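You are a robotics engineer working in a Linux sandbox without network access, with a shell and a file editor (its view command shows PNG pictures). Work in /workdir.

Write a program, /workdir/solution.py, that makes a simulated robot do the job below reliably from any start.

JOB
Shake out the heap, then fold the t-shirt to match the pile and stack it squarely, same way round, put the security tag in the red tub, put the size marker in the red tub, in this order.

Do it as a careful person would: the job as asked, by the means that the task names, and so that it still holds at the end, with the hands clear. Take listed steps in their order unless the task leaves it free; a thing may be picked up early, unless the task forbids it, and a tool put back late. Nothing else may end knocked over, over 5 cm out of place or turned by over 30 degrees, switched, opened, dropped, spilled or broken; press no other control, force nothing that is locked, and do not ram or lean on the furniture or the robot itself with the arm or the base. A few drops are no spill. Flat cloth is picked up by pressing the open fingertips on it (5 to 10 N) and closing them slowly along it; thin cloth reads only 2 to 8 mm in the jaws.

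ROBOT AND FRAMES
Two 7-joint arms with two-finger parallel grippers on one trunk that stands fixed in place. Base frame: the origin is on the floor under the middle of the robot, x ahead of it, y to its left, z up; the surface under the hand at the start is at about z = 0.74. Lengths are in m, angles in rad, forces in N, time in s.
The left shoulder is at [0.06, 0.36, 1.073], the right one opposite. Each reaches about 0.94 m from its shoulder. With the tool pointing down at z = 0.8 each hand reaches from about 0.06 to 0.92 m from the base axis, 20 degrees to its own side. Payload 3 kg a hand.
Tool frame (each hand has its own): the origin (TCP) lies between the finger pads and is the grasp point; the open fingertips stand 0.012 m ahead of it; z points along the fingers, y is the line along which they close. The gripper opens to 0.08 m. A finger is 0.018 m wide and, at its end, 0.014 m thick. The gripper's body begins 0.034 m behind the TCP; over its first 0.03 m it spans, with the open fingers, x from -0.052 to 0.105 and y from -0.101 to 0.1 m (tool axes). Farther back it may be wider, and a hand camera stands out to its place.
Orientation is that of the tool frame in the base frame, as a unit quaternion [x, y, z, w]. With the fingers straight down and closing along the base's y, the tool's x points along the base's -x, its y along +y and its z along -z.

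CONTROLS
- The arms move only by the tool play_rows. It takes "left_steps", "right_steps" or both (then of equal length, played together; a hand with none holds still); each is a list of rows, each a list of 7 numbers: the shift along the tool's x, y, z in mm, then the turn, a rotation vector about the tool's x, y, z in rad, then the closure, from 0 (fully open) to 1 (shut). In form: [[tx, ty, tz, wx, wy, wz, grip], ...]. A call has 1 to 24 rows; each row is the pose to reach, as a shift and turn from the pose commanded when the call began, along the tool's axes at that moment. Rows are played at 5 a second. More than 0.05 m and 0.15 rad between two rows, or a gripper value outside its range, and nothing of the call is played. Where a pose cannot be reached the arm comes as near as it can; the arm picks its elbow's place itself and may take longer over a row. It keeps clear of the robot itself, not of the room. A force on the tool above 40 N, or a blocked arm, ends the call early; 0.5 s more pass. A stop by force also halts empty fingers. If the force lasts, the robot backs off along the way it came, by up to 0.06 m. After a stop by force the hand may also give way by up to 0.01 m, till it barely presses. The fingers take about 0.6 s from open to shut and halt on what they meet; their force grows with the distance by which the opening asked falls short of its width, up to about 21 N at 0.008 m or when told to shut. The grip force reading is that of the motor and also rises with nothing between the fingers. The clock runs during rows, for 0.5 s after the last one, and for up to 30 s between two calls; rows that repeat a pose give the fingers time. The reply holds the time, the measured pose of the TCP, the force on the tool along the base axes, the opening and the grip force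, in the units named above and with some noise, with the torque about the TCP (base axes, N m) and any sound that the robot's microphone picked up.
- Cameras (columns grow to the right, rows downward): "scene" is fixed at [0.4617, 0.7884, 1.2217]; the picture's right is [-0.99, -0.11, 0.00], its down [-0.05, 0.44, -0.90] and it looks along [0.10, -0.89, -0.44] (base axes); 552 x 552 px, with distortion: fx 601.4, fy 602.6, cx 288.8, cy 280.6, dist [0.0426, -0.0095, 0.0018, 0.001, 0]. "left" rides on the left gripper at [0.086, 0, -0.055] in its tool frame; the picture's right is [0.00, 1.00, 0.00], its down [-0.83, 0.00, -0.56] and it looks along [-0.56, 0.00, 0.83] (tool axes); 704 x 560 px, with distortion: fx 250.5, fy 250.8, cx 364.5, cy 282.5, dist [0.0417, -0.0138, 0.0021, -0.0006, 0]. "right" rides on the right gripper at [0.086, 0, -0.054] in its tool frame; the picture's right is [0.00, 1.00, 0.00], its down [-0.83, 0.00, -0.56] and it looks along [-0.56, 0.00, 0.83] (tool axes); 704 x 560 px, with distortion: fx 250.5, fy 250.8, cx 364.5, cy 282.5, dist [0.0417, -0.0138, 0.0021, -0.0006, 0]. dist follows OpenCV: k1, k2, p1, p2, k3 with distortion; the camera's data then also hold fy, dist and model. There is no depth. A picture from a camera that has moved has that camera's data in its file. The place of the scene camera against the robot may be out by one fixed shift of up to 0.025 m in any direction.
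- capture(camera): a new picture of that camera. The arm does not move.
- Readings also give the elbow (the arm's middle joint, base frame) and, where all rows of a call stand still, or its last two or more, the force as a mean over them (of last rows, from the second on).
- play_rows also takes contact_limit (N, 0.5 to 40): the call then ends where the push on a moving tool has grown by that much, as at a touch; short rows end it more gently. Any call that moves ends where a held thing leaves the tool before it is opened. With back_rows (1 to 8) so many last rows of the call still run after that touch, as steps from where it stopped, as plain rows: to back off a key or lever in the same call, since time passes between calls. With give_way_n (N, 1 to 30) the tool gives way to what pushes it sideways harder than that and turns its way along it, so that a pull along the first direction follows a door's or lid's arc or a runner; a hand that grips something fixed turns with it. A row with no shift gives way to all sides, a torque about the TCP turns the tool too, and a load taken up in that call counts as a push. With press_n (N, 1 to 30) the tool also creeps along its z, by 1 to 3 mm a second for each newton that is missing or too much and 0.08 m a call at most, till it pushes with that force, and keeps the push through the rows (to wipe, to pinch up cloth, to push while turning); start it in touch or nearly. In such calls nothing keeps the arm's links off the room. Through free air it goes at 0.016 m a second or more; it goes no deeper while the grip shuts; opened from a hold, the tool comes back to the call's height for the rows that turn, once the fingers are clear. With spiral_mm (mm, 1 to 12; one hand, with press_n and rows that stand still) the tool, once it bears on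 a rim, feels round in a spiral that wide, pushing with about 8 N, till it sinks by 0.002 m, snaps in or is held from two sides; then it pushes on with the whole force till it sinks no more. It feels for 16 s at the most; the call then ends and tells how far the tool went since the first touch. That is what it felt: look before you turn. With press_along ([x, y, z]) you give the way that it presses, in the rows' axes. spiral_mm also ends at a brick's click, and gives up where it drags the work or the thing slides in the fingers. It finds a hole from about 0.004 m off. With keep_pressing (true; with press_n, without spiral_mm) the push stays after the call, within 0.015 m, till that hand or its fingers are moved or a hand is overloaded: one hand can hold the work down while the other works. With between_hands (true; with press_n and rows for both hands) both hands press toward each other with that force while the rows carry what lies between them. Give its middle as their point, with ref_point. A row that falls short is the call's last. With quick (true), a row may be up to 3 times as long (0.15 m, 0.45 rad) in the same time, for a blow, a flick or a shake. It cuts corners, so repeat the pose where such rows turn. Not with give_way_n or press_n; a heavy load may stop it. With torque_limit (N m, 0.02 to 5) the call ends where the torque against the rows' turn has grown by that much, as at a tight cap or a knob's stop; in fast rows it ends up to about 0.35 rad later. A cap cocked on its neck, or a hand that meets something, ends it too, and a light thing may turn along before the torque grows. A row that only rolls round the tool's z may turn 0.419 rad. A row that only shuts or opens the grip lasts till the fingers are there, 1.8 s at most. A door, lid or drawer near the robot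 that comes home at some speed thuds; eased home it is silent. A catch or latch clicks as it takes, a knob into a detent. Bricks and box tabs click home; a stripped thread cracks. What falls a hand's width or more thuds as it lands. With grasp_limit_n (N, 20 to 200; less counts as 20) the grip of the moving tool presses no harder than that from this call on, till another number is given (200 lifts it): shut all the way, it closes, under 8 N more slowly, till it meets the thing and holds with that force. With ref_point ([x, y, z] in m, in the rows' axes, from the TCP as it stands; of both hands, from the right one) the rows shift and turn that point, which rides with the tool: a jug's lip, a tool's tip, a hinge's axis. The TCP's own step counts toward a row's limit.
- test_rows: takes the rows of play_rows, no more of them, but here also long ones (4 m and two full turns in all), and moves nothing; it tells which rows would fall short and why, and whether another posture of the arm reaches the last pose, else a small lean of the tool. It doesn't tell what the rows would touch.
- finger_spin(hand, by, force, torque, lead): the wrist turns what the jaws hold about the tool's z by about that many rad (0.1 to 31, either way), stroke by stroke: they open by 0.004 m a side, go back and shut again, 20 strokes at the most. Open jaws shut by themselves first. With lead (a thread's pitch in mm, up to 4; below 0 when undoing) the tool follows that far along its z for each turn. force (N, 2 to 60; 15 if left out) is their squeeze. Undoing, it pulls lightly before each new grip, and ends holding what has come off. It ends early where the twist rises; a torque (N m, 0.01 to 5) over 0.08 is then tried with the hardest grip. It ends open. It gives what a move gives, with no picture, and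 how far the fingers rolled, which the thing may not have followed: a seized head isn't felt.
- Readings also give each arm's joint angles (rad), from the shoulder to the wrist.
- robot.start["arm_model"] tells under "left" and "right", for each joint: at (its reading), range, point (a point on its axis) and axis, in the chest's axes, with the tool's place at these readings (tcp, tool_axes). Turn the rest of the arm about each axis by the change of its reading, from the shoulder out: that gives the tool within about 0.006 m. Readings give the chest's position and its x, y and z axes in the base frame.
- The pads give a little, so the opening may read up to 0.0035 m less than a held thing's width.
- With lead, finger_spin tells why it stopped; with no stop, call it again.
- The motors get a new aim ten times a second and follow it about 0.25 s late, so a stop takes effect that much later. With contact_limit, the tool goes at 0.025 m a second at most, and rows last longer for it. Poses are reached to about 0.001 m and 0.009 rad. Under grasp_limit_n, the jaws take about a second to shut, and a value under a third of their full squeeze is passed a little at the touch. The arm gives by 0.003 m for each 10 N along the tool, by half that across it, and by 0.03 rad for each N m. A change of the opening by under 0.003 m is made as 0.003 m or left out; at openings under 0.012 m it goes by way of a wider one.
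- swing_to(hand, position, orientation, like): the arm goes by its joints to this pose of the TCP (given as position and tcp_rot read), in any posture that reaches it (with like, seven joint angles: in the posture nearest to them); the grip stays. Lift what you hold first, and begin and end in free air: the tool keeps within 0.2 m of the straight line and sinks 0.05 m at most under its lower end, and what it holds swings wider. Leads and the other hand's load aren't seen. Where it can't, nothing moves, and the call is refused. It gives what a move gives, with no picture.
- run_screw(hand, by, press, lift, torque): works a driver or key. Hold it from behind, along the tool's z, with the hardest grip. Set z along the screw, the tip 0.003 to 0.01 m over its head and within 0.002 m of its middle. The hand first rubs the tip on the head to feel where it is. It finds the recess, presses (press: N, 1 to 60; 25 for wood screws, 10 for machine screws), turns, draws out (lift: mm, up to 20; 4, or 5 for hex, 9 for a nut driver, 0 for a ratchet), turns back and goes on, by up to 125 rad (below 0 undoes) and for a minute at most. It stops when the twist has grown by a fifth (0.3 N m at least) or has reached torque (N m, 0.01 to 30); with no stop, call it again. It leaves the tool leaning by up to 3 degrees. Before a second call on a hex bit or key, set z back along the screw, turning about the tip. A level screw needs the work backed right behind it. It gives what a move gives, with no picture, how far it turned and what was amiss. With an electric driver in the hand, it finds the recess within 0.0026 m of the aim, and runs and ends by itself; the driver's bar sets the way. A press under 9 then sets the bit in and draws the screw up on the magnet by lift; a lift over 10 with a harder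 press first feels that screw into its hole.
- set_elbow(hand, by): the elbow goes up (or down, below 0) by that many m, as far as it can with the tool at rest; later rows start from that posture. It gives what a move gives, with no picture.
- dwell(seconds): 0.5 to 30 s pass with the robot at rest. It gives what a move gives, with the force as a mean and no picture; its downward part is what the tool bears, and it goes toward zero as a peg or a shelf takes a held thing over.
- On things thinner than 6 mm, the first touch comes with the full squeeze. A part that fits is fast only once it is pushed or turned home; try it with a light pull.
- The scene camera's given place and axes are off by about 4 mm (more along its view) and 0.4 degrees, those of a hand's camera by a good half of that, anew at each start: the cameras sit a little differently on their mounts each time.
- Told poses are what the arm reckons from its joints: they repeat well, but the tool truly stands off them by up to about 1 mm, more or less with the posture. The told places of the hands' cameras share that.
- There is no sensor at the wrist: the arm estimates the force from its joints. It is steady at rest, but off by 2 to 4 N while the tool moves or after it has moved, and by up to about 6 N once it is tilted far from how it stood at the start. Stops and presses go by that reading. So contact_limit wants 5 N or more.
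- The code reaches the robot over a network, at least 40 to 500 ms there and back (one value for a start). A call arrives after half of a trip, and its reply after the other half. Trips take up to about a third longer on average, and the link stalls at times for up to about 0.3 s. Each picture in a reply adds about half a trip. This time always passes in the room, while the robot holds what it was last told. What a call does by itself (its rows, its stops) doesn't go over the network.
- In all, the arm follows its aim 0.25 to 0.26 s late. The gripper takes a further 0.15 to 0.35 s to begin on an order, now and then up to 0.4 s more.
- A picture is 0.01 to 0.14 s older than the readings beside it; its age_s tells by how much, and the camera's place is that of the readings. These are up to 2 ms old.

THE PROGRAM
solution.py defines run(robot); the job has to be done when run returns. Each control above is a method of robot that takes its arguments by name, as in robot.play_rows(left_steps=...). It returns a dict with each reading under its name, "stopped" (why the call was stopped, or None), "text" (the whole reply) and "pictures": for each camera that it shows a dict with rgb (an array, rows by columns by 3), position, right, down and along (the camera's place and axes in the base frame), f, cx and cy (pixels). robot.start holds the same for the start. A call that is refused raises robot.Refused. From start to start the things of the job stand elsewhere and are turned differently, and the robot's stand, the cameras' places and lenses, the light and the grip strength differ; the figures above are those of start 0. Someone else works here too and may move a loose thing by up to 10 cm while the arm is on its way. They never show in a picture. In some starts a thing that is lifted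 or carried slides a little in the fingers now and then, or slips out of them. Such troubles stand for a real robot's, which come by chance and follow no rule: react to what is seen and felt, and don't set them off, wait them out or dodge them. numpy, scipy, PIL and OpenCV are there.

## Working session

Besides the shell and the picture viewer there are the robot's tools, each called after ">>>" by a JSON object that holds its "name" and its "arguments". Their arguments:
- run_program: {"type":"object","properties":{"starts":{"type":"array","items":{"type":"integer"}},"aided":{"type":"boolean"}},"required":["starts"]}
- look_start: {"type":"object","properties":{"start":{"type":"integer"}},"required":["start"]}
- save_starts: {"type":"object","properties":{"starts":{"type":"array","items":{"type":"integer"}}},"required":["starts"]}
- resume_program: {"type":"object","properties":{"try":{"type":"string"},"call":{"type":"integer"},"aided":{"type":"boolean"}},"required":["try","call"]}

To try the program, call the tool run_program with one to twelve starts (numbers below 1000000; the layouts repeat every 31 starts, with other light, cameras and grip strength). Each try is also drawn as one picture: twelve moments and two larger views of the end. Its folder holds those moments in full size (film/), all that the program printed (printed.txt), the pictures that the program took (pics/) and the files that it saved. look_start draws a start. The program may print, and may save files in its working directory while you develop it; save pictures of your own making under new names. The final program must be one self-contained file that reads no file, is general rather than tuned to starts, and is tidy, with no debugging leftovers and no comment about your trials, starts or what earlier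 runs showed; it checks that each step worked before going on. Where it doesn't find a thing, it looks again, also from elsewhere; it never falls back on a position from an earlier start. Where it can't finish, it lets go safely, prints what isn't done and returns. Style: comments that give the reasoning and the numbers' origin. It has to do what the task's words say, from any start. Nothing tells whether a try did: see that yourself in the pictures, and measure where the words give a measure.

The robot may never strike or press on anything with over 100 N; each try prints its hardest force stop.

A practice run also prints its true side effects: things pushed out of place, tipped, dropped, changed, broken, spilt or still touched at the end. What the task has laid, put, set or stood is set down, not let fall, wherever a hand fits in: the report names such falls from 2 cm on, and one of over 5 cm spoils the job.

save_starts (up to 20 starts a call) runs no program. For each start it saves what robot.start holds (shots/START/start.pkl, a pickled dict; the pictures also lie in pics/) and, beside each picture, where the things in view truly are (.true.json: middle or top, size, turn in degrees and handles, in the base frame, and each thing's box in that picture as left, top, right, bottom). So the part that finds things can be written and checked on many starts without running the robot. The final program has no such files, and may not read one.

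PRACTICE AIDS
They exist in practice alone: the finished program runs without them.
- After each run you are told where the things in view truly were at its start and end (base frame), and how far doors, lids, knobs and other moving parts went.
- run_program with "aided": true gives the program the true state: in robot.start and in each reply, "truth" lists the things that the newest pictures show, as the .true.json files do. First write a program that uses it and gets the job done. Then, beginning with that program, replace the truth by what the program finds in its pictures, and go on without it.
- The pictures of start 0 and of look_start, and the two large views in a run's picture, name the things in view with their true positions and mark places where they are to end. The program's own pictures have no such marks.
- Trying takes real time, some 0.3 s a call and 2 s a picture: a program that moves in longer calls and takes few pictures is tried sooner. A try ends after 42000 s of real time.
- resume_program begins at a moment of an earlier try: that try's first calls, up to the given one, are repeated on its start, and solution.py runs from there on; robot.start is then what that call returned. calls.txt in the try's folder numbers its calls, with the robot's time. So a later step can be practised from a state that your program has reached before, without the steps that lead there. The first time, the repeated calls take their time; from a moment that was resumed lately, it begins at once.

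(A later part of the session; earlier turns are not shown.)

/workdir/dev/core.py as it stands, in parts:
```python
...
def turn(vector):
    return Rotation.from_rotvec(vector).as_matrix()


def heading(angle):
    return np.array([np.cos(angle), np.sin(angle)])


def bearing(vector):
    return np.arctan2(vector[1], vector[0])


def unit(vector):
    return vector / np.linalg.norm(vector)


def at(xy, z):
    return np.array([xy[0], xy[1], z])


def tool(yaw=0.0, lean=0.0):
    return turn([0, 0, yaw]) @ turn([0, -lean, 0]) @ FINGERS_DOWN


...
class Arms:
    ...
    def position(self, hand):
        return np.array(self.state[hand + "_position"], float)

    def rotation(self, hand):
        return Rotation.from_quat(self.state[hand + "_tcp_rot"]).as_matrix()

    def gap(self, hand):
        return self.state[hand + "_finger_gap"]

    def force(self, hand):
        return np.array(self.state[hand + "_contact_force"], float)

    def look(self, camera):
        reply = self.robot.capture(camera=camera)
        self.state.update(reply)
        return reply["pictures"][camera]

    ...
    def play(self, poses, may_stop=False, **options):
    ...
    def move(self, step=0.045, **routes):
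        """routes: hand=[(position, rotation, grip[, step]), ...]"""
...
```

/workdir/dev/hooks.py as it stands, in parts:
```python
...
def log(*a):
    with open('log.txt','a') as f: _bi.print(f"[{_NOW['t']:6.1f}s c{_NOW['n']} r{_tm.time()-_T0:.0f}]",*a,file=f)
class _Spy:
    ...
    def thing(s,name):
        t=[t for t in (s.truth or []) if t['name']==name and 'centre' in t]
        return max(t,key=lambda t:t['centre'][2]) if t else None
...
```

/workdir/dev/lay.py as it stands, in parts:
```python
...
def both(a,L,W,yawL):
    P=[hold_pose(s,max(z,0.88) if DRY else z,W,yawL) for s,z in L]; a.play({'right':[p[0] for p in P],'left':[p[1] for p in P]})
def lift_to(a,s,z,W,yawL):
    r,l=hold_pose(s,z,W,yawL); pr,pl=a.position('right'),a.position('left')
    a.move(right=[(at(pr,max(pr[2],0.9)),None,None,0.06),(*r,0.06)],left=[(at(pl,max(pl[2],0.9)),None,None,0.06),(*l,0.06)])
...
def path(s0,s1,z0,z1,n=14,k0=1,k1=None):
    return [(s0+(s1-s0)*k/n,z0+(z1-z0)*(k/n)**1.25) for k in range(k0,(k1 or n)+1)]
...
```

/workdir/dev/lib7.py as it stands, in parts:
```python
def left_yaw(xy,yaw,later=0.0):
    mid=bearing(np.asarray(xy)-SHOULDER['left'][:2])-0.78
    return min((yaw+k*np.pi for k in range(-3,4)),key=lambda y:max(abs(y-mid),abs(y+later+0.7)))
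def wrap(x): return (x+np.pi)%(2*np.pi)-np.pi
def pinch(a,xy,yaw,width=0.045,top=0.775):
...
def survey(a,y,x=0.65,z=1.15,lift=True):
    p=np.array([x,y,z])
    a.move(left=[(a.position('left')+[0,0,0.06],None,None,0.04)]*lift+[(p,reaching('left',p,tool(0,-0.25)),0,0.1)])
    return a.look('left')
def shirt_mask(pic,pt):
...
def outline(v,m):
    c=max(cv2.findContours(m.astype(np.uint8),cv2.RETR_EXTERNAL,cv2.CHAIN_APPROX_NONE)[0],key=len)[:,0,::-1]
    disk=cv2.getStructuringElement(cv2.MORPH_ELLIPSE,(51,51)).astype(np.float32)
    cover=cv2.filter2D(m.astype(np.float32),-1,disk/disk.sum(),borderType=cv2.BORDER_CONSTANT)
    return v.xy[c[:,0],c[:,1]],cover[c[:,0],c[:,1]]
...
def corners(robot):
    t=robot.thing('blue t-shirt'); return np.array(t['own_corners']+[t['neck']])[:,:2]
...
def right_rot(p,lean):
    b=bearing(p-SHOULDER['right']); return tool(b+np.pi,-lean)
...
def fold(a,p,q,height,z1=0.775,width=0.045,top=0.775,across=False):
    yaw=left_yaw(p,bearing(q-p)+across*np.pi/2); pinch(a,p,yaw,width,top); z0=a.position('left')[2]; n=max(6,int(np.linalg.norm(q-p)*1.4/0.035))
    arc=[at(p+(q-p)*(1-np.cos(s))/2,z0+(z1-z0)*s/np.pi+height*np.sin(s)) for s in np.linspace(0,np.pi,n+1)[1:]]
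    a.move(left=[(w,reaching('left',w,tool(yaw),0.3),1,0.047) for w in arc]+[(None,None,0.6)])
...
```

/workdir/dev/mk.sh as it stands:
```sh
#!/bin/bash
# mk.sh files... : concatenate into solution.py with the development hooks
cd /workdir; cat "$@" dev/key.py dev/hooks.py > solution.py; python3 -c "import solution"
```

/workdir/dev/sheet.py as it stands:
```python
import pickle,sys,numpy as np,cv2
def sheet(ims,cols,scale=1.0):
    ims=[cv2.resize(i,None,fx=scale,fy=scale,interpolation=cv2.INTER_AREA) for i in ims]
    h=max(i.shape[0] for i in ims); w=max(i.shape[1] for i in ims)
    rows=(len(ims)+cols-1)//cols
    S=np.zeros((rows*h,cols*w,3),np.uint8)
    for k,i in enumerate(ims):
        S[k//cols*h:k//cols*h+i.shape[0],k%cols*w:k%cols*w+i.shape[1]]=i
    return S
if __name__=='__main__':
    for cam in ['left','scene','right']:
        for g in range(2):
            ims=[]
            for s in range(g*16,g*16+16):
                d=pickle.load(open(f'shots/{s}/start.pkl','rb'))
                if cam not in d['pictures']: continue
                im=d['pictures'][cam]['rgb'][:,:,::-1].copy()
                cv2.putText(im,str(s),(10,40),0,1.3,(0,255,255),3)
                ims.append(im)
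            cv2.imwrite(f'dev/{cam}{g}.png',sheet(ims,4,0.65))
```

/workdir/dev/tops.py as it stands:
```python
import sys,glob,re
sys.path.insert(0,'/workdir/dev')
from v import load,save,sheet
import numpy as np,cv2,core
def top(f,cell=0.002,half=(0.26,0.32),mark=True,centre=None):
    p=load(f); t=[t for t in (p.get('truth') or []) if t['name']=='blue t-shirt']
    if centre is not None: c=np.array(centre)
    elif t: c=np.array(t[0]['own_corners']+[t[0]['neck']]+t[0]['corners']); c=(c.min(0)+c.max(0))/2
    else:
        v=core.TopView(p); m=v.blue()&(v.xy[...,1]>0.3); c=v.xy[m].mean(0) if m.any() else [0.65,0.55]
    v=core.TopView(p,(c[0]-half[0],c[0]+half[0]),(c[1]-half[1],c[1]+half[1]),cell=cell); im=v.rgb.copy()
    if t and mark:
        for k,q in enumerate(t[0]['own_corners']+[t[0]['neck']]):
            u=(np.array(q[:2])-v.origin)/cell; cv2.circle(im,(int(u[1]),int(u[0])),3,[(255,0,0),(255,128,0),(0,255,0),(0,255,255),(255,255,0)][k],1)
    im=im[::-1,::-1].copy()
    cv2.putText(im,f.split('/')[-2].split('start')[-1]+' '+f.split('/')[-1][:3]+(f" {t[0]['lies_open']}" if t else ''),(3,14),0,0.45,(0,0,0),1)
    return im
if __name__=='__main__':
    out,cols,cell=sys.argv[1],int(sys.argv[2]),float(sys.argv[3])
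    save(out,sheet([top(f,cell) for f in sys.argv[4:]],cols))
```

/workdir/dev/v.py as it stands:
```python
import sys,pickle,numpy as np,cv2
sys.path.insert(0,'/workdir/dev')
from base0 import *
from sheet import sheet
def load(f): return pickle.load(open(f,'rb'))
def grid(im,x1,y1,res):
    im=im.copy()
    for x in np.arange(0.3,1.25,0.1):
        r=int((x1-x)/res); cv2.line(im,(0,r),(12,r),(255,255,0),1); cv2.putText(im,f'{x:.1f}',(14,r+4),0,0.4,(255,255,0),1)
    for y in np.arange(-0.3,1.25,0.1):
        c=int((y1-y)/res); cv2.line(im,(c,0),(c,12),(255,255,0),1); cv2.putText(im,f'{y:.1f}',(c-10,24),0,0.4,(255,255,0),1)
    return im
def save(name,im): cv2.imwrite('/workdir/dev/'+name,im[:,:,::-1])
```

>>> {"name": "resume_program", "arguments": {"try": "012_start4", "call": 41, "aided": true}}

```text
start 4: the program ran to its end; ended at 188 s after 20 calls; force stops 0; side effects: none; picture: runs/013_start4/film.png
truly, at the start (base frame, m): blue t-shirt middle [0.668, 0.493, 0.77], its own corners (two of the hem, then the upper outer ends) [[0.598, 0.485, 0.742], [0.653, 0.491, 0.741], [0.705, 0.391, 0.741], [0.609, 0.568, 0.741]], the middle of its top edge [0.755, 0.466, 0.744], 20% lying open; security tag middle [0.517, -0.007, 0.751], turned -64.0 degrees; red tub top [0.577, -0.137, 0.743], turned -158.0 degrees; size marker middle [0.467, 0.004, 0.75], turned -133.0 degrees; folded blue t-shirt middle [0.567, 0.143, 0.771], turned -88.0 degrees; folded blue t-shirt middle [0.577, 0.148, 0.75], turned -90.0 degrees; red tub middle [0.577, -0.137, 0.762], turned -158.0 degrees; rim block pack middle [0.545, -0.399, 0.802], turned -85.0 degrees; lint sheet pack middle [0.615, -0.399, 0.807], turned -86.0 degrees; lint sheet pack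 middle [0.545, -0.482, 0.807], turned -85.0 degrees; display hook middle [0.735, -0.34, 0.807], turned -90.0 degrees; rim block pack middle [0.615, -0.482, 0.802], turned -94.0 degrees; clothes basket middle [0.865, 0.026, 0.765], turned -90.0 degrees; display hook middle [0.735, -0.4, 0.807], turned -90.0 degrees
truly, at the end (base frame, m): blue t-shirt middle [0.645, 0.52, 0.745], its own corners (two of the hem, then the upper outer ends) [[0.422, 0.646, 0.752], [0.423, 0.359, 0.751], [0.777, 0.41, 0.755], [0.78, 0.659, 0.753]], the middle of its top edge [0.838, 0.527, 0.76], 83% lying open; security tag middle [0.517, -0.007, 0.751], turned -64.0 degrees; red tub top [0.577, -0.137, 0.743], turned -158.0 degrees; size marker middle [0.467, 0.004, 0.75], turned -133.0 degrees; red tub middle [0.577, -0.137, 0.762], turned -158.0 degrees; rim block pack middle [0.545, -0.399, 0.802], turned -85.0 degrees; lint sheet pack middle [0.615, -0.399, 0.807], turned -86.0 degrees; display hook middle [0.735, -0.34, 0.807], turned -90.0 degrees; folded blue t-shirt middle [0.567, 0.143, 0.771], turned -88.0 degrees
```

```bash
cd /workdir; d=$(ls -d runs/* | tail -1); echo $d; cat $d/log.txt | cut -c1-220;  grep -h "out of reach" $d/moves.txt | cut -c1-200
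```

```text
runs/013_start4
[   0.0s c0 r1057] W 0.2683858234647393 yaw -0.258629568171542
[ 139.9s c3 r1091] picture 1 right open 0.14 top 1.188
[ 139.9s c3 r1091] [0.731, 0.414, 0.752] [[0.804, 0.541, 1.145], [0.697, 0.281, 1.179], [0.683, 0.289, 0.829], [0.818, 0.533, 0.808]]
[ 143.9s c5 r1122] picture 2 right open 0.59 top 0.947
[ 143.9s c5 r1122] mid s [0.26, 0.27, 0.12, 0.06, 0.02] d [0.27, -0.0, -0.01, 0.3, 0.13]
[ 152.4s c8 r1207] picture 3 right open 0.76 top 0.835
[ 152.4s c8 r1207] back s [0.01, 0.02, 0.27, 0.37, 0.36] d [0.27, -0.0, -0.12, 0.25, 0.11]
[ 160.4s c11 r1302] picture 4 right open 0.76 top 0.825
[ 160.4s c11 r1302] fwd s [0.37, 0.38, 0.09, 0.07, 0.03] d [0.27, 0.0, -0.01, 0.27, 0.12]
[ 171.2s c15 r1393] picture 5 left open 0.71 top 0.76
[ 181.6s c17 r1462] pinched [0.707 0.416 0.755] 0.0027
[ 187.0s c20 r1497] picture 6 left open 0.83 top 0.764
      ['right hand out of reach, approached as far as the arm can: row 10 (row 10: joint 5, 6 at its end (1 is at the shoulder); short by 0.019 m and 0.0 rad)']
```

```bash
cd /workdir; cd dev; python3 - <<'E'
from v import load,save,sheet
import tops,cv2,numpy as np
R='../runs/013_start4/'
ims=[cv2.resize(load(R+f'p0{k}_right.pkl')['rgb'],(469,373)) for k in (1,2,3,4)]
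ims+=[cv2.resize(tops.top(R+f'p0{k}_left.pkl',0.0013,half=(0.243,0.305)),(469,373)) for k in (5,6)]
save('out.png',sheet(ims,3))
E
grep -B1 "out of reach" ../runs/013_start4/moves.txt | cut -c1-360
```

```text
13 168.9 {'quick': True} | r n10 [0.4489, -0.1817, 1.0439] gap 0.0564 F [2.2, 0.0, 0.6] q [-1.443, 0.45, 1.693, 2.255, -2.861, -0.567, -1.258]
      ['right hand out of reach, approached as far as the arm can: row 10 (row 10: joint 5, 6 at its end (1 is at the shoulder); short by 0.019 m and 0.0 rad)']
```

View /workdir/dev/out.png

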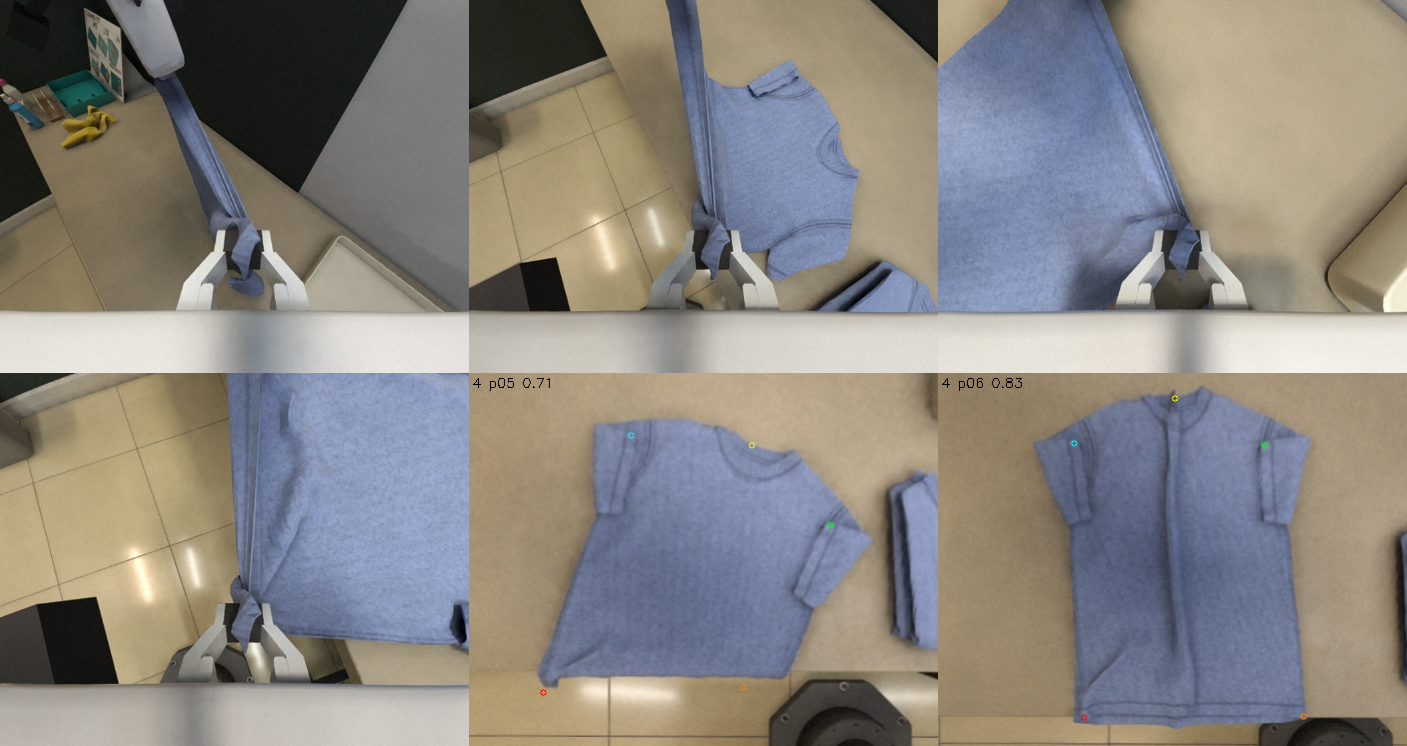

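```bash
cd /workdir
cat > dev/f1.py <<'E'
def frame(robot):
    C=corners(robot); v=unit(C[4]-C[:2].mean(0)); u=np.array([v[1],-v[0]]); return C[:2].mean(0)-0.008*v,u,v
def slide(a,p,q,yaw,spin=0.0,force=4):
    R=tool(yaw); a.move(left=[(at(p,0.85),R,0,0.1),(at(p,0.775),R,0,0.045),(at(p,0.76),R,0,0.012)])
    z=a.position('left')[2]; n=int(max(np.linalg.norm(q-p)/0.015,abs(spin)/0.05))+1
    a.play({'left':[(at(p,z),R,0)]*3+[(at(p+(q-p)*k/n,z),tool(yaw+spin*k/n),0) for k in range(1,n+1)]},press_n=force)
    log('slid',a.position('left').round(3),a.force('left'))
def park(a):
    a.state.update(a.robot.swing_to(hand='right',position=[0.5,-0.25,1.05],orientation=[0,1,0,0],like=[0,0,0,2.2,0,0.95,0]))
def overhead(a,robot,pt,y=0.2):
    o,u,v=frame(robot); c=o+y*v; return shirt_mask(survey(a,c[1],c[0]+0.04,1.08),pt)
def side_folds(a,robot,pt,order,F=0.086):
    V,m=overhead(a,robot,pt); o,u,v=frame(robot)
    for sd,seq in zip((1,-1),order):
        for part in seq:
            O,cov=outline(V,m); U=sd*(O-o)@u; Vv=(O-o)@v
            lo,hi={'U':(0.26,0.33),'L':(0.02,0.035),'M':(0.17,0.19)}[part]
            k=np.argmax(np.where((Vv>lo)&(Vv<hi),U,-1)); x,y=U[k]-0.014,Vv[k]; log(part,sd,round(U[k],3),round(y,3))
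            if U[k]<F+0.025: continue
            fold(a,o+sd*x*u+y*v,o+sd*(2*F-x+0.01)*u+y*v,0.7*(x-F),z1=0.772,width=0.036)
            c=o+0.2*v; V,m=shirt_mask(survey(a,c[1],c[0]+0.04,1.08),pt)
    return o,u,v
def transfer(a,robot,pt,o,u,v):
    M=lambda x,y:o+x*u+y*v; pile=np.array(pt['centre'])
    fold(a,M(0,0.018),M(0,0.335),0.12,z1=0.785,width=0.045); survey(a,M(0,0.3)[1],M(0,0.3)[0]+0.03,1.02)
    tp=heading(np.radians(pt['yaw']+90)); later=wrap(bearing(tp)-bearing(-v)); q=M(0,0.205); yaw=left_yaw(q,bearing(v),later)
    pinch(a,q,yaw,0.05,0.79); R=tool(yaw+later); pc=pile[:2]
    a.move(left=[(at(q+0.04*v,0.86),),(at(q+0.15*v,0.97),),(at(q+0.15*v,1.03),),(at((q+pc)/2,1.03),tool(yaw+later/2)),(at(pc+0.11*tp,1.03),R),(None,),(None,)])
    a.look('right'); t=robot.thing('blue t-shirt'); log('hang',t and t['neck'],t and t['own_corners'])
    a.move(left=[(at(pc+0.11*tp,0.995),),(at(pc+0.03*tp,0.95),None,None,0.03),(at(pc-0.07*tp,0.85),None,None,0.03),(at(pc-0.095*tp,0.815),None,None,0.02),(None,None,0.45)])
    survey(a,pc[1],pc[0]+0.03,1.05)
E
cat > dev/r1.py <<'E'
PT=dict(centre=[0.567,0.143,0.771],yaw=-88.0)
def run(robot):
    a=Arms(robot); a.grip={'left':1,'right':1}
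    W=np.linalg.norm(a.position('left')-a.position('right'))-0.012; RL=a.rotation('left'); yawL=bearing(-RL[:,0])
    lift_to(a,0.40,1.1,W,yawL); both(a,[(0.40,1.05)]*2+path(0.40,0.02,1.05,0.80),W,yawL)
    a.move(left=[(a.position('left')-[0,0,0.025],),(None,None,0.45)],right=[(a.position('right')-[0,0,0.01],),(None,None,0.3)])
    a.move(right=[(a.position('right')+[-0.02,-0.04,0.12],)]); park(a)
    survey(a,0.47,0.6); o,u,v=frame(robot); p=o+0.06*v
    slide(a,p,p+[0.05,0.07],bearing(-v),0.1)
    survey(a,0.5,0.65,1.08)
    o,u,v=side_folds(a,robot,PT,['UL','LU'])
    transfer(a,robot,PT,o,u,v)
E
dev/mk.sh dev/core.py dev/lib7.py dev/lay.py dev/f1.py dev/r1.py
```

```text
(no output)
```

>>> {"name": "resume_program", "arguments": {"try": "012_start4", "call": 41, "aided": true}}

```text
start 4: the program ran to its end; ended at 226 s after 35 calls; force stops 0; side effects: tee is still touched; picture: runs/014_start4/film.png
truly, at the start (base frame, m): blue t-shirt middle [0.668, 0.493, 0.77], its own corners (two of the hem, then the upper outer ends) [[0.598, 0.485, 0.742], [0.653, 0.491, 0.741], [0.705, 0.391, 0.741], [0.609, 0.568, 0.741]], the middle of its top edge [0.755, 0.466, 0.744], 20% lying open; security tag middle [0.517, -0.007, 0.751], turned -64.0 degrees; red tub top [0.577, -0.137, 0.743], turned -158.0 degrees; size marker middle [0.467, 0.004, 0.75], turned -133.0 degrees; folded blue t-shirt middle [0.567, 0.143, 0.771], turned -88.0 degrees; folded blue t-shirt middle [0.577, 0.148, 0.75], turned -90.0 degrees; red tub middle [0.577, -0.137, 0.762], turned -158.0 degrees; rim block pack middle [0.545, -0.399, 0.802], turned -85.0 degrees; lint sheet pack middle [0.615, -0.399, 0.807], turned -86.0 degrees; lint sheet pack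 middle [0.545, -0.482, 0.807], turned -85.0 degrees; display hook middle [0.735, -0.34, 0.807], turned -90.0 degrees; rim block pack middle [0.615, -0.482, 0.802], turned -94.0 degrees; clothes basket middle [0.865, 0.026, 0.765], turned -90.0 degrees; display hook middle [0.735, -0.4, 0.807], turned -90.0 degrees
truly, at the end (base frame, m): blue t-shirt middle [0.51, 0.514, 0.758], its own corners (two of the hem, then the upper outer ends) [[0.546, 0.546, 0.788], [0.531, 0.522, 0.789], [0.506, 0.542, 0.765], [0.481, 0.497, 0.748]], the middle of its top edge [0.4, 0.515, 0.718], 21% lying open; security tag middle [0.517, -0.007, 0.751], turned -64.0 degrees; red tub top [0.577, -0.137, 0.743], turned -158.0 degrees; size marker middle [0.467, 0.004, 0.75], turned -133.0 degrees; rim block pack middle [0.545, -0.399, 0.802], turned -85.0 degrees; lint sheet pack middle [0.615, -0.399, 0.807], turned -86.0 degrees; red tub middle [0.577, -0.137, 0.762], turned -158.0 degrees; lint sheet pack middle [0.545, -0.482, 0.807], turned -85.0 degrees; folded blue t-shirt middle [0.577, 0.148, 0.75], turned -90.0 degrees; rim block pack middle [0.615, -0.482, 0.802], turned -94.0 degrees; folded blue t-shirt middle [0.567, 0.143, 0.771], turned -88.0 degrees; display hook middle [0.735, -0.34, 0.807], turned -90.0 degrees; display hook middle [0.735, -0.4, 0.807], turned -90.0 degrees; display hook middle [0.735, -0.46, 0.807], turned -90.0 degrees
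EXC nch(a,q,yaw,0.05,0.79); R=tool(yaw+later); pc=pile[:2]
    ~~~~~^^^^^^^^^^^^^^^^^^^
  File "solution.py", line 182, in pinch
    if a.gap('left')<0.001: raise Mishap('empty')
                            ^^^^^^^^^^^^^^^^^^^^^
<run_path>.Mishap: empty
```

```bash
cd /workdir; d=$(ls -d runs/* | tail -1); echo $d; cat $d/log.txt | cut -c1-220;  grep -h "out of reach" $d/moves.txt | cut -c1-200; python3 dev/tops.py out.png 3 0.0016 $d/p*_left.pkl
```

```text
runs/014_start4
[ 154.8s c7 r127] picture 1 left open 0.82 top 0.767
[ 161.0s c9 r154] slid [0.75  0.509 0.755] [-1.7 -0.6  4.7]
[ 163.2s c11 r170] picture 2 left open 0.92 top 0.767
[ 165.5s c13 r174] picture 3 left open 0.92 top 0.767
[ 165.5s c13 r174] U 1 0.233 0.322
[ 171.9s c15 r203] pinched [0.497 0.738 0.755] 0.0034
[ 178.4s c18 r242] picture 4 left open 0.67 top 0.774
[ 178.4s c18 r242] L 1 0.104 0.027
[ 178.4s c18 r242] L -1 0.145 0.025
[ 184.7s c20 r267] pinched [0.776 0.372 0.757] 0.0027
[ 190.5s c23 r298] picture 5 left open 0.59 top 0.774
[ 190.5s c23 r298] U -1 0.238 0.29
[ 196.9s c25 r319] pinched [0.505 0.293 0.756] 0.0031
[ 203.3s c28 r365] picture 6 left open 0.44 top 0.777
[ 210.0s c30 r410] pinched [0.789 0.502 0.756] 0.0034
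[ 216.5s c33 r483] picture 7 left open 0.21 top 0.811
[ 225.8s c35 r556] pinched [0.602 0.511 0.755] 0.0003
[ 225.8s c35 r556] Traceback (most recent call last):
  File "solution.py", line 323, in run
    try: _run(_Spy(robot))
         ~~~~^^^^^^^^^^^^^
  File "solution.py", line 287, in run
    transfer(a,robot,PT,o,u,v)
    ~~~~~~~~^^^^^^^^^^^^^^^^^^
  File "solution.py", line 271, in transfer
    pinch(a,q,yaw,0.05,0.79); R=tool(yaw+later); pc=pile[:2]
    ~~~~~^^^^^^^^^^^^^^^^^^^
  File "solution.py", line 182, in pinch
    if a.gap('left')<0.001: raise Mishap('empty')
                            ^^^^^^^^^^^^^^^^^^^^^
<run_path>.Mishap: empty

      ['right hand out of reach, approached as far as the arm can: row 17 (row 17: the arm is stretched; short by 0.015 m and 0.017 rad)']
```

View /workdir/dev/out.png

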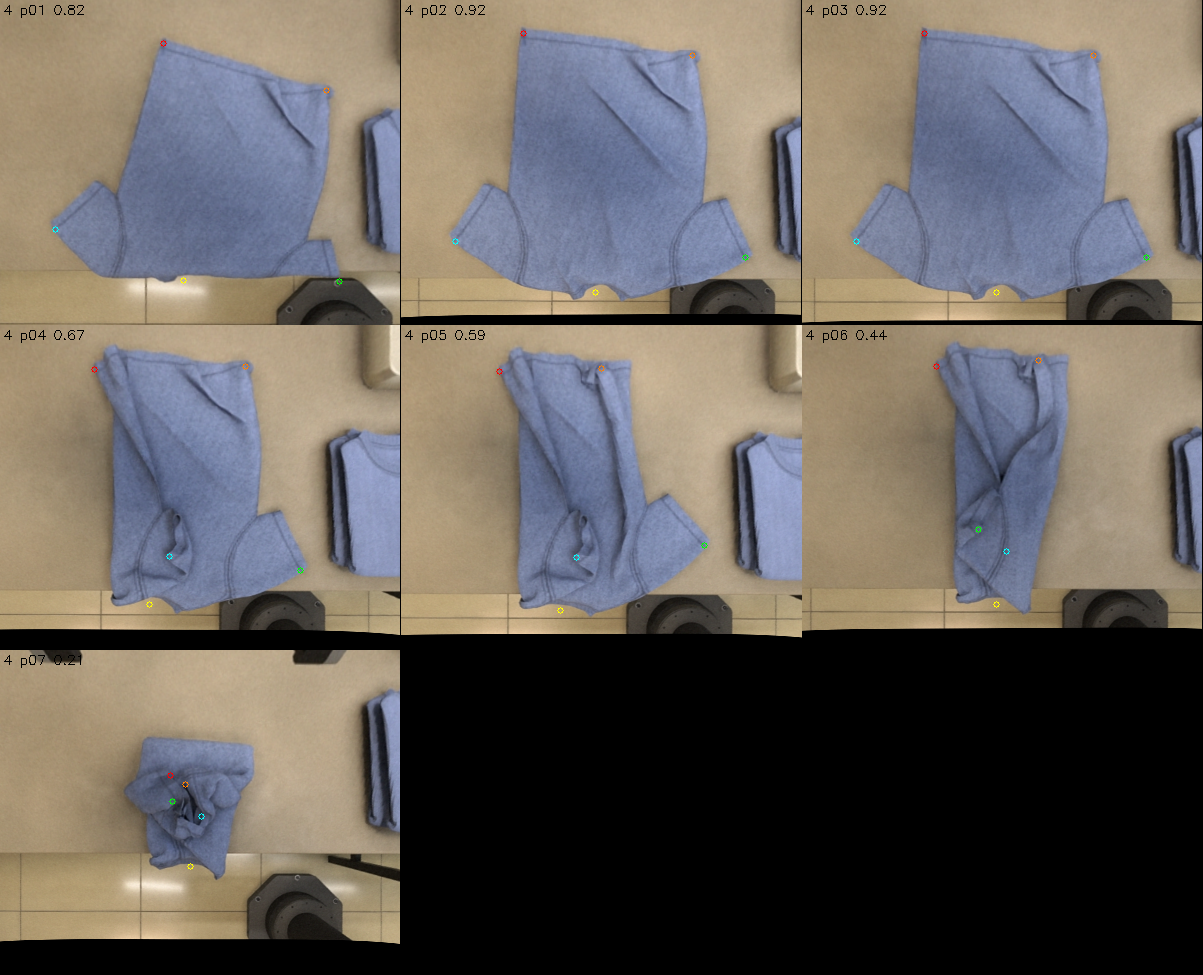

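```bash
cd /workdir
cat > dev/g1.py <<'E'
def two_pinch(a,pr,pl,yawL,width=0.045,lean=0.55):
    g0=1-width/0.08; RR=right_rot(at(pr,0),lean); RL=tool(yawL)
    a.move(left=[(a.position('left')+[0,0.05,0.0],),([0.5,0.7,1.0],RL,g0,0.1)])
    a.state.update(a.robot.swing_to(hand='right',position=[0.42,0.25,0.98],orientation=list(Rotation.from_matrix(RR).as_quat()),like=[1.0,0.6,0,1.8,-0.3,0.3,-2.7]))
    back=-RR[:,2]
    a.move(right=[(at(pr,0.752)+0.1*back,RR,g0,0.06),(at(pr,0.752)+0.025*back,),(at(pr,0.752)+0.012*back,None,None,0.012)])
    p=a.position('right'); a.play({'right':[(p,RR,g0)]*2+[(p,RR,1)]},press_n=7); log('right pinch',a.position('right').round(3),a.gap('right'),a.force('right'),a.state['right_joint angles'])
    a.move(left=[(at(pl,0.87),RL,g0,0.1),(at(pl,0.778),RL,g0,0.045),(at(pl,0.766),RL,g0,0.012)])
    p=a.position('left'); a.play({'left':[(p,RL,g0)]*2+[(p,RL,1)]},press_n=7); log('left pinch',a.position('left').round(3),a.gap('left'),a.force('left'))
class Pair:
    def __init__(s,a):
        s.a=a; r,l=a.position('right'),a.position('left'); s.W=np.linalg.norm((l-r)[:2]); s.h0=bearing(l-r)-np.pi/2; s.c=(l+r)[:2]/2
        s.RR,s.RL=a.rotation('right'),a.rotation('left')
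    def go(s,*stops):
        R=[];L=[]
        for c,z,h,pace,*g in stops:
            d=heading(h+np.pi/2)*s.W/2; T=turn([0,0,h-s.h0]); g=g[0] if g else None
            R.append((at(c-d,z),T@s.RR,g,pace)); L.append((at(c+d,z),T@s.RL,g,pace))
        s.a.move(right=R,left=L)
def z_lay(a,robot,pt,v):
    P=Pair(a); h=np.radians(pt['yaw']+90); tp=heading(h); pc=np.array(pt['centre'][:2]); top=0.782
    P.go((P.c,0.79,P.h0,0.02),(P.c+[0.03,-0.04],0.95,P.h0,0.04),(P.c+[0.08,-0.08],1.19,P.h0,0.04),(pc+0.10*tp,1.20,h,0.03),*[(pc+0.10*tp,1.20,h,0.03)]*4)
    if not DRY: a.look('scene'); a.look('left'); t=robot.thing('blue t-shirt'); log('hang',t and t['neck'],t and t['own_corners'])
    P.go((pc+0.10*tp,1.165,h,0.02),(pc+0.03*tp,1.12,h,0.03),(pc-0.11*tp,0.99,h,0.03))
    if not DRY: a.look('left'); a.look('right')
    P.go((pc-0.04*tp,0.96,h,0.03),(pc+0.04*tp,0.89,h,0.03),(pc+0.09*tp,0.825,h,0.025),(pc+0.09*tp,0.825,h,0.025,0.5))
    P.go((pc+0.105*tp,0.83,h,0.02),(pc+0.12*tp,0.93,h,0.04))
    a.move(right=[(a.position('right')+[-0.05,-0.15,0.05],)]); park(a)
    survey(a,pc[1],pc[0]+0.03,1.05)
E
cat > dev/dry.py <<'E'
DRY=True
def run(robot):
    a=Arms(robot); pt=robot.thing('folded blue t-shirt'); park(a)
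    two_pinch(a,np.array([0.45,0.42]),np.array([0.46,0.56]),-np.pi/2)
    z_lay(a,robot,pt,None)
E
dev/mk.sh dev/core.py dev/lib7.py dev/lay.py dev/f1.py dev/g1.py dev/dry.py
```

```text
(no output)
```

>>> {"name": "run_program", "arguments": {"starts": [13,27], "aided": true}}

```text
start 13: the program ran to its end; ended at 44 s after 16 calls; force stops 0; side effects: none; picture: runs/015_start13/film.png
truly, at the start (base frame, m): blue t-shirt middle [0.669, 0.293, 0.77], its own corners (two of the hem, then the upper outer ends) [[0.598, 0.285, 0.742], [0.653, 0.291, 0.741], [0.705, 0.191, 0.741], [0.609, 0.368, 0.741]], the middle of its top edge [0.755, 0.266, 0.744], 20% lying open; security tag middle [0.596, -0.206, 0.749], turned -172.0 degrees; red tub top [0.626, -0.321, 0.743], turned 93.0 degrees; size marker middle [0.482, -0.253, 0.75], turned -22.0 degrees; folded blue t-shirt middle [0.583, -0.065, 0.771], turned -84.0 degrees; folded blue t-shirt middle [0.594, -0.057, 0.75], turned -87.0 degrees; rim block pack middle [0.545, -0.599, 0.802], turned -85.0 degrees; red tub middle [0.626, -0.321, 0.762], turned 93.0 degrees; lint sheet pack middle [0.615, -0.599, 0.807], turned -86.0 degrees; lint sheet pack middle [0.545, -0.682, 0.807], turned -85.0 degrees; rim block pack middle [0.615, -0.682, 0.802], turned -94.0 degrees; display hook middle [0.735, -0.54, 0.807], turned -90.0 degrees
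truly, at the end (base frame, m): blue t-shirt middle [0.669, 0.293, 0.77], its own corners (two of the hem, then the upper outer ends) [[0.598, 0.285, 0.742], [0.653, 0.291, 0.741], [0.705, 0.191, 0.741], [0.609, 0.368, 0.741]], the middle of its top edge [0.755, 0.266, 0.744], 20% lying open; security tag middle [0.596, -0.206, 0.749], turned -172.0 degrees; red tub top [0.626, -0.321, 0.743], turned 93.0 degrees; size marker middle [0.482, -0.253, 0.75], turned -22.0 degrees; folded blue t-shirt middle [0.583, -0.065, 0.771], turned -84.0 degrees; folded blue t-shirt middle [0.594, -0.057, 0.75], turned -87.0 degrees; red tub middle [0.626, -0.321, 0.762], turned 93.0 degrees; clothes basket middle [0.866, -0.087, 0.765], turned -91.0 degrees; rim block pack middle [0.545, -0.599, 0.802], turned -85.0 degrees; lint sheet pack middle [0.615, -0.599, 0.807], turned -86.0 degrees

start 27: the program ran to its end; ended at 43 s after 16 calls; force stops 0; side effects: none; picture: runs/015_start27/film.png
truly, at the start (base frame, m): blue t-shirt middle [0.651, 0.468, 0.77], its own corners (two of the hem, then the upper outer ends) [[0.722, 0.476, 0.742], [0.666, 0.469, 0.741], [0.615, 0.569, 0.741], [0.711, 0.392, 0.741]], the middle of its top edge [0.564, 0.494, 0.744], 20% lying open; security tag middle [0.518, -0.095, 0.749], turned -92.0 degrees; red tub top [0.647, 0.01, 0.743], turned -88.0 degrees; size marker middle [0.548, -0.036, 0.75], turned -142.0 degrees; lint sheet pack middle [0.615, -0.399, 0.807], turned -86.0 degrees; rim block pack middle [0.545, -0.399, 0.802], turned -85.0 degrees; display hook middle [0.735, -0.34, 0.807], turned -90.0 degrees; folded blue t-shirt middle [0.575, 0.213, 0.771], turned -82.0 degrees; folded blue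 t-shirt middle [0.586, 0.224, 0.75], turned -84.0 degrees; display hook middle [0.735, -0.4, 0.807], turned -90.0 degrees; lint sheet pack middle [0.545, -0.482, 0.807], turned -85.0 degrees; rim block pack middle [0.615, -0.482, 0.802], turned -94.0 degrees; display hook middle [0.735, -0.46, 0.807], turned -90.0 degrees; red tub middle [0.647, 0.01, 0.762], turned -88.0 degrees
truly, at the end (base frame, m): blue t-shirt middle [0.651, 0.468, 0.77], its own corners (two of the hem, then the upper outer ends) [[0.722, 0.476, 0.742], [0.666, 0.469, 0.741], [0.615, 0.569, 0.741], [0.711, 0.392, 0.741]], the middle of its top edge [0.564, 0.494, 0.744], 20% lying open; security tag middle [0.518, -0.095, 0.749], turned -92.0 degrees; red tub top [0.647, 0.01, 0.743], turned -88.0 degrees; size marker middle [0.548, -0.036, 0.75], turned -142.0 degrees; folded blue t-shirt middle [0.575, 0.213, 0.771], turned -82.0 degrees; folded blue t-shirt middle [0.586, 0.224, 0.75], turned -84.0 degrees; rim block pack middle [0.545, -0.399, 0.802], turned -85.0 degrees; lint sheet pack middle [0.615, -0.399, 0.807], turned -86.0 degrees; lint sheet pack middle [0.545, -0.482, 0.807], turned -85.0 degrees; red tub middle [0.647, 0.01, 0.762], turned -88.0 degrees; rim block pack middle [0.615, -0.482, 0.802], turned -94.0 degrees; display hook middle [0.735, -0.34, 0.807], turned -90.0 degrees; display hook middle [0.735, -0.4, 0.807], turned -90.0 degrees; clothes basket middle [0.858, 0.074, 0.765], turned -89.0 degrees; display hook middle [0.735, -0.46, 0.807], turned -90.0 degrees
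```

```bash
cd /workdir; for s in 13 27; do grep -v "^  " runs/015_start$s/log.txt | cut -c1-200; grep -B1 "out of reach" runs/015_start$s/moves.txt | cut -c1-340; done
```

```text
[  13.2s c5 r13] right pinch [0.449 0.417 0.758] 0.0 [-0.1  0.2 -0.7] [1.002, 1.419, 0.206, 0.771, -0.346, 0.426, -2.993]
[  18.0s c7 r17] left pinch [0.459 0.562 0.761] 0.0 [-1.8  2.5 -0.4]
[  44.0s c16 r40] picture 1 left open 0.2 top 0.838
[  13.9s c5 r12] right pinch [0.449 0.418 0.756] 0.0 [-1.3  0.8 -0.3] [1.009, 1.426, 0.194, 0.766, -0.305, 0.414, -3.025]
[  18.9s c7 r17] left pinch [0.459 0.561 0.763] 0.0 [ 1.6 -1.5  0.9]
[  42.6s c16 r38] picture 1 left open 0.2 top 0.838
```

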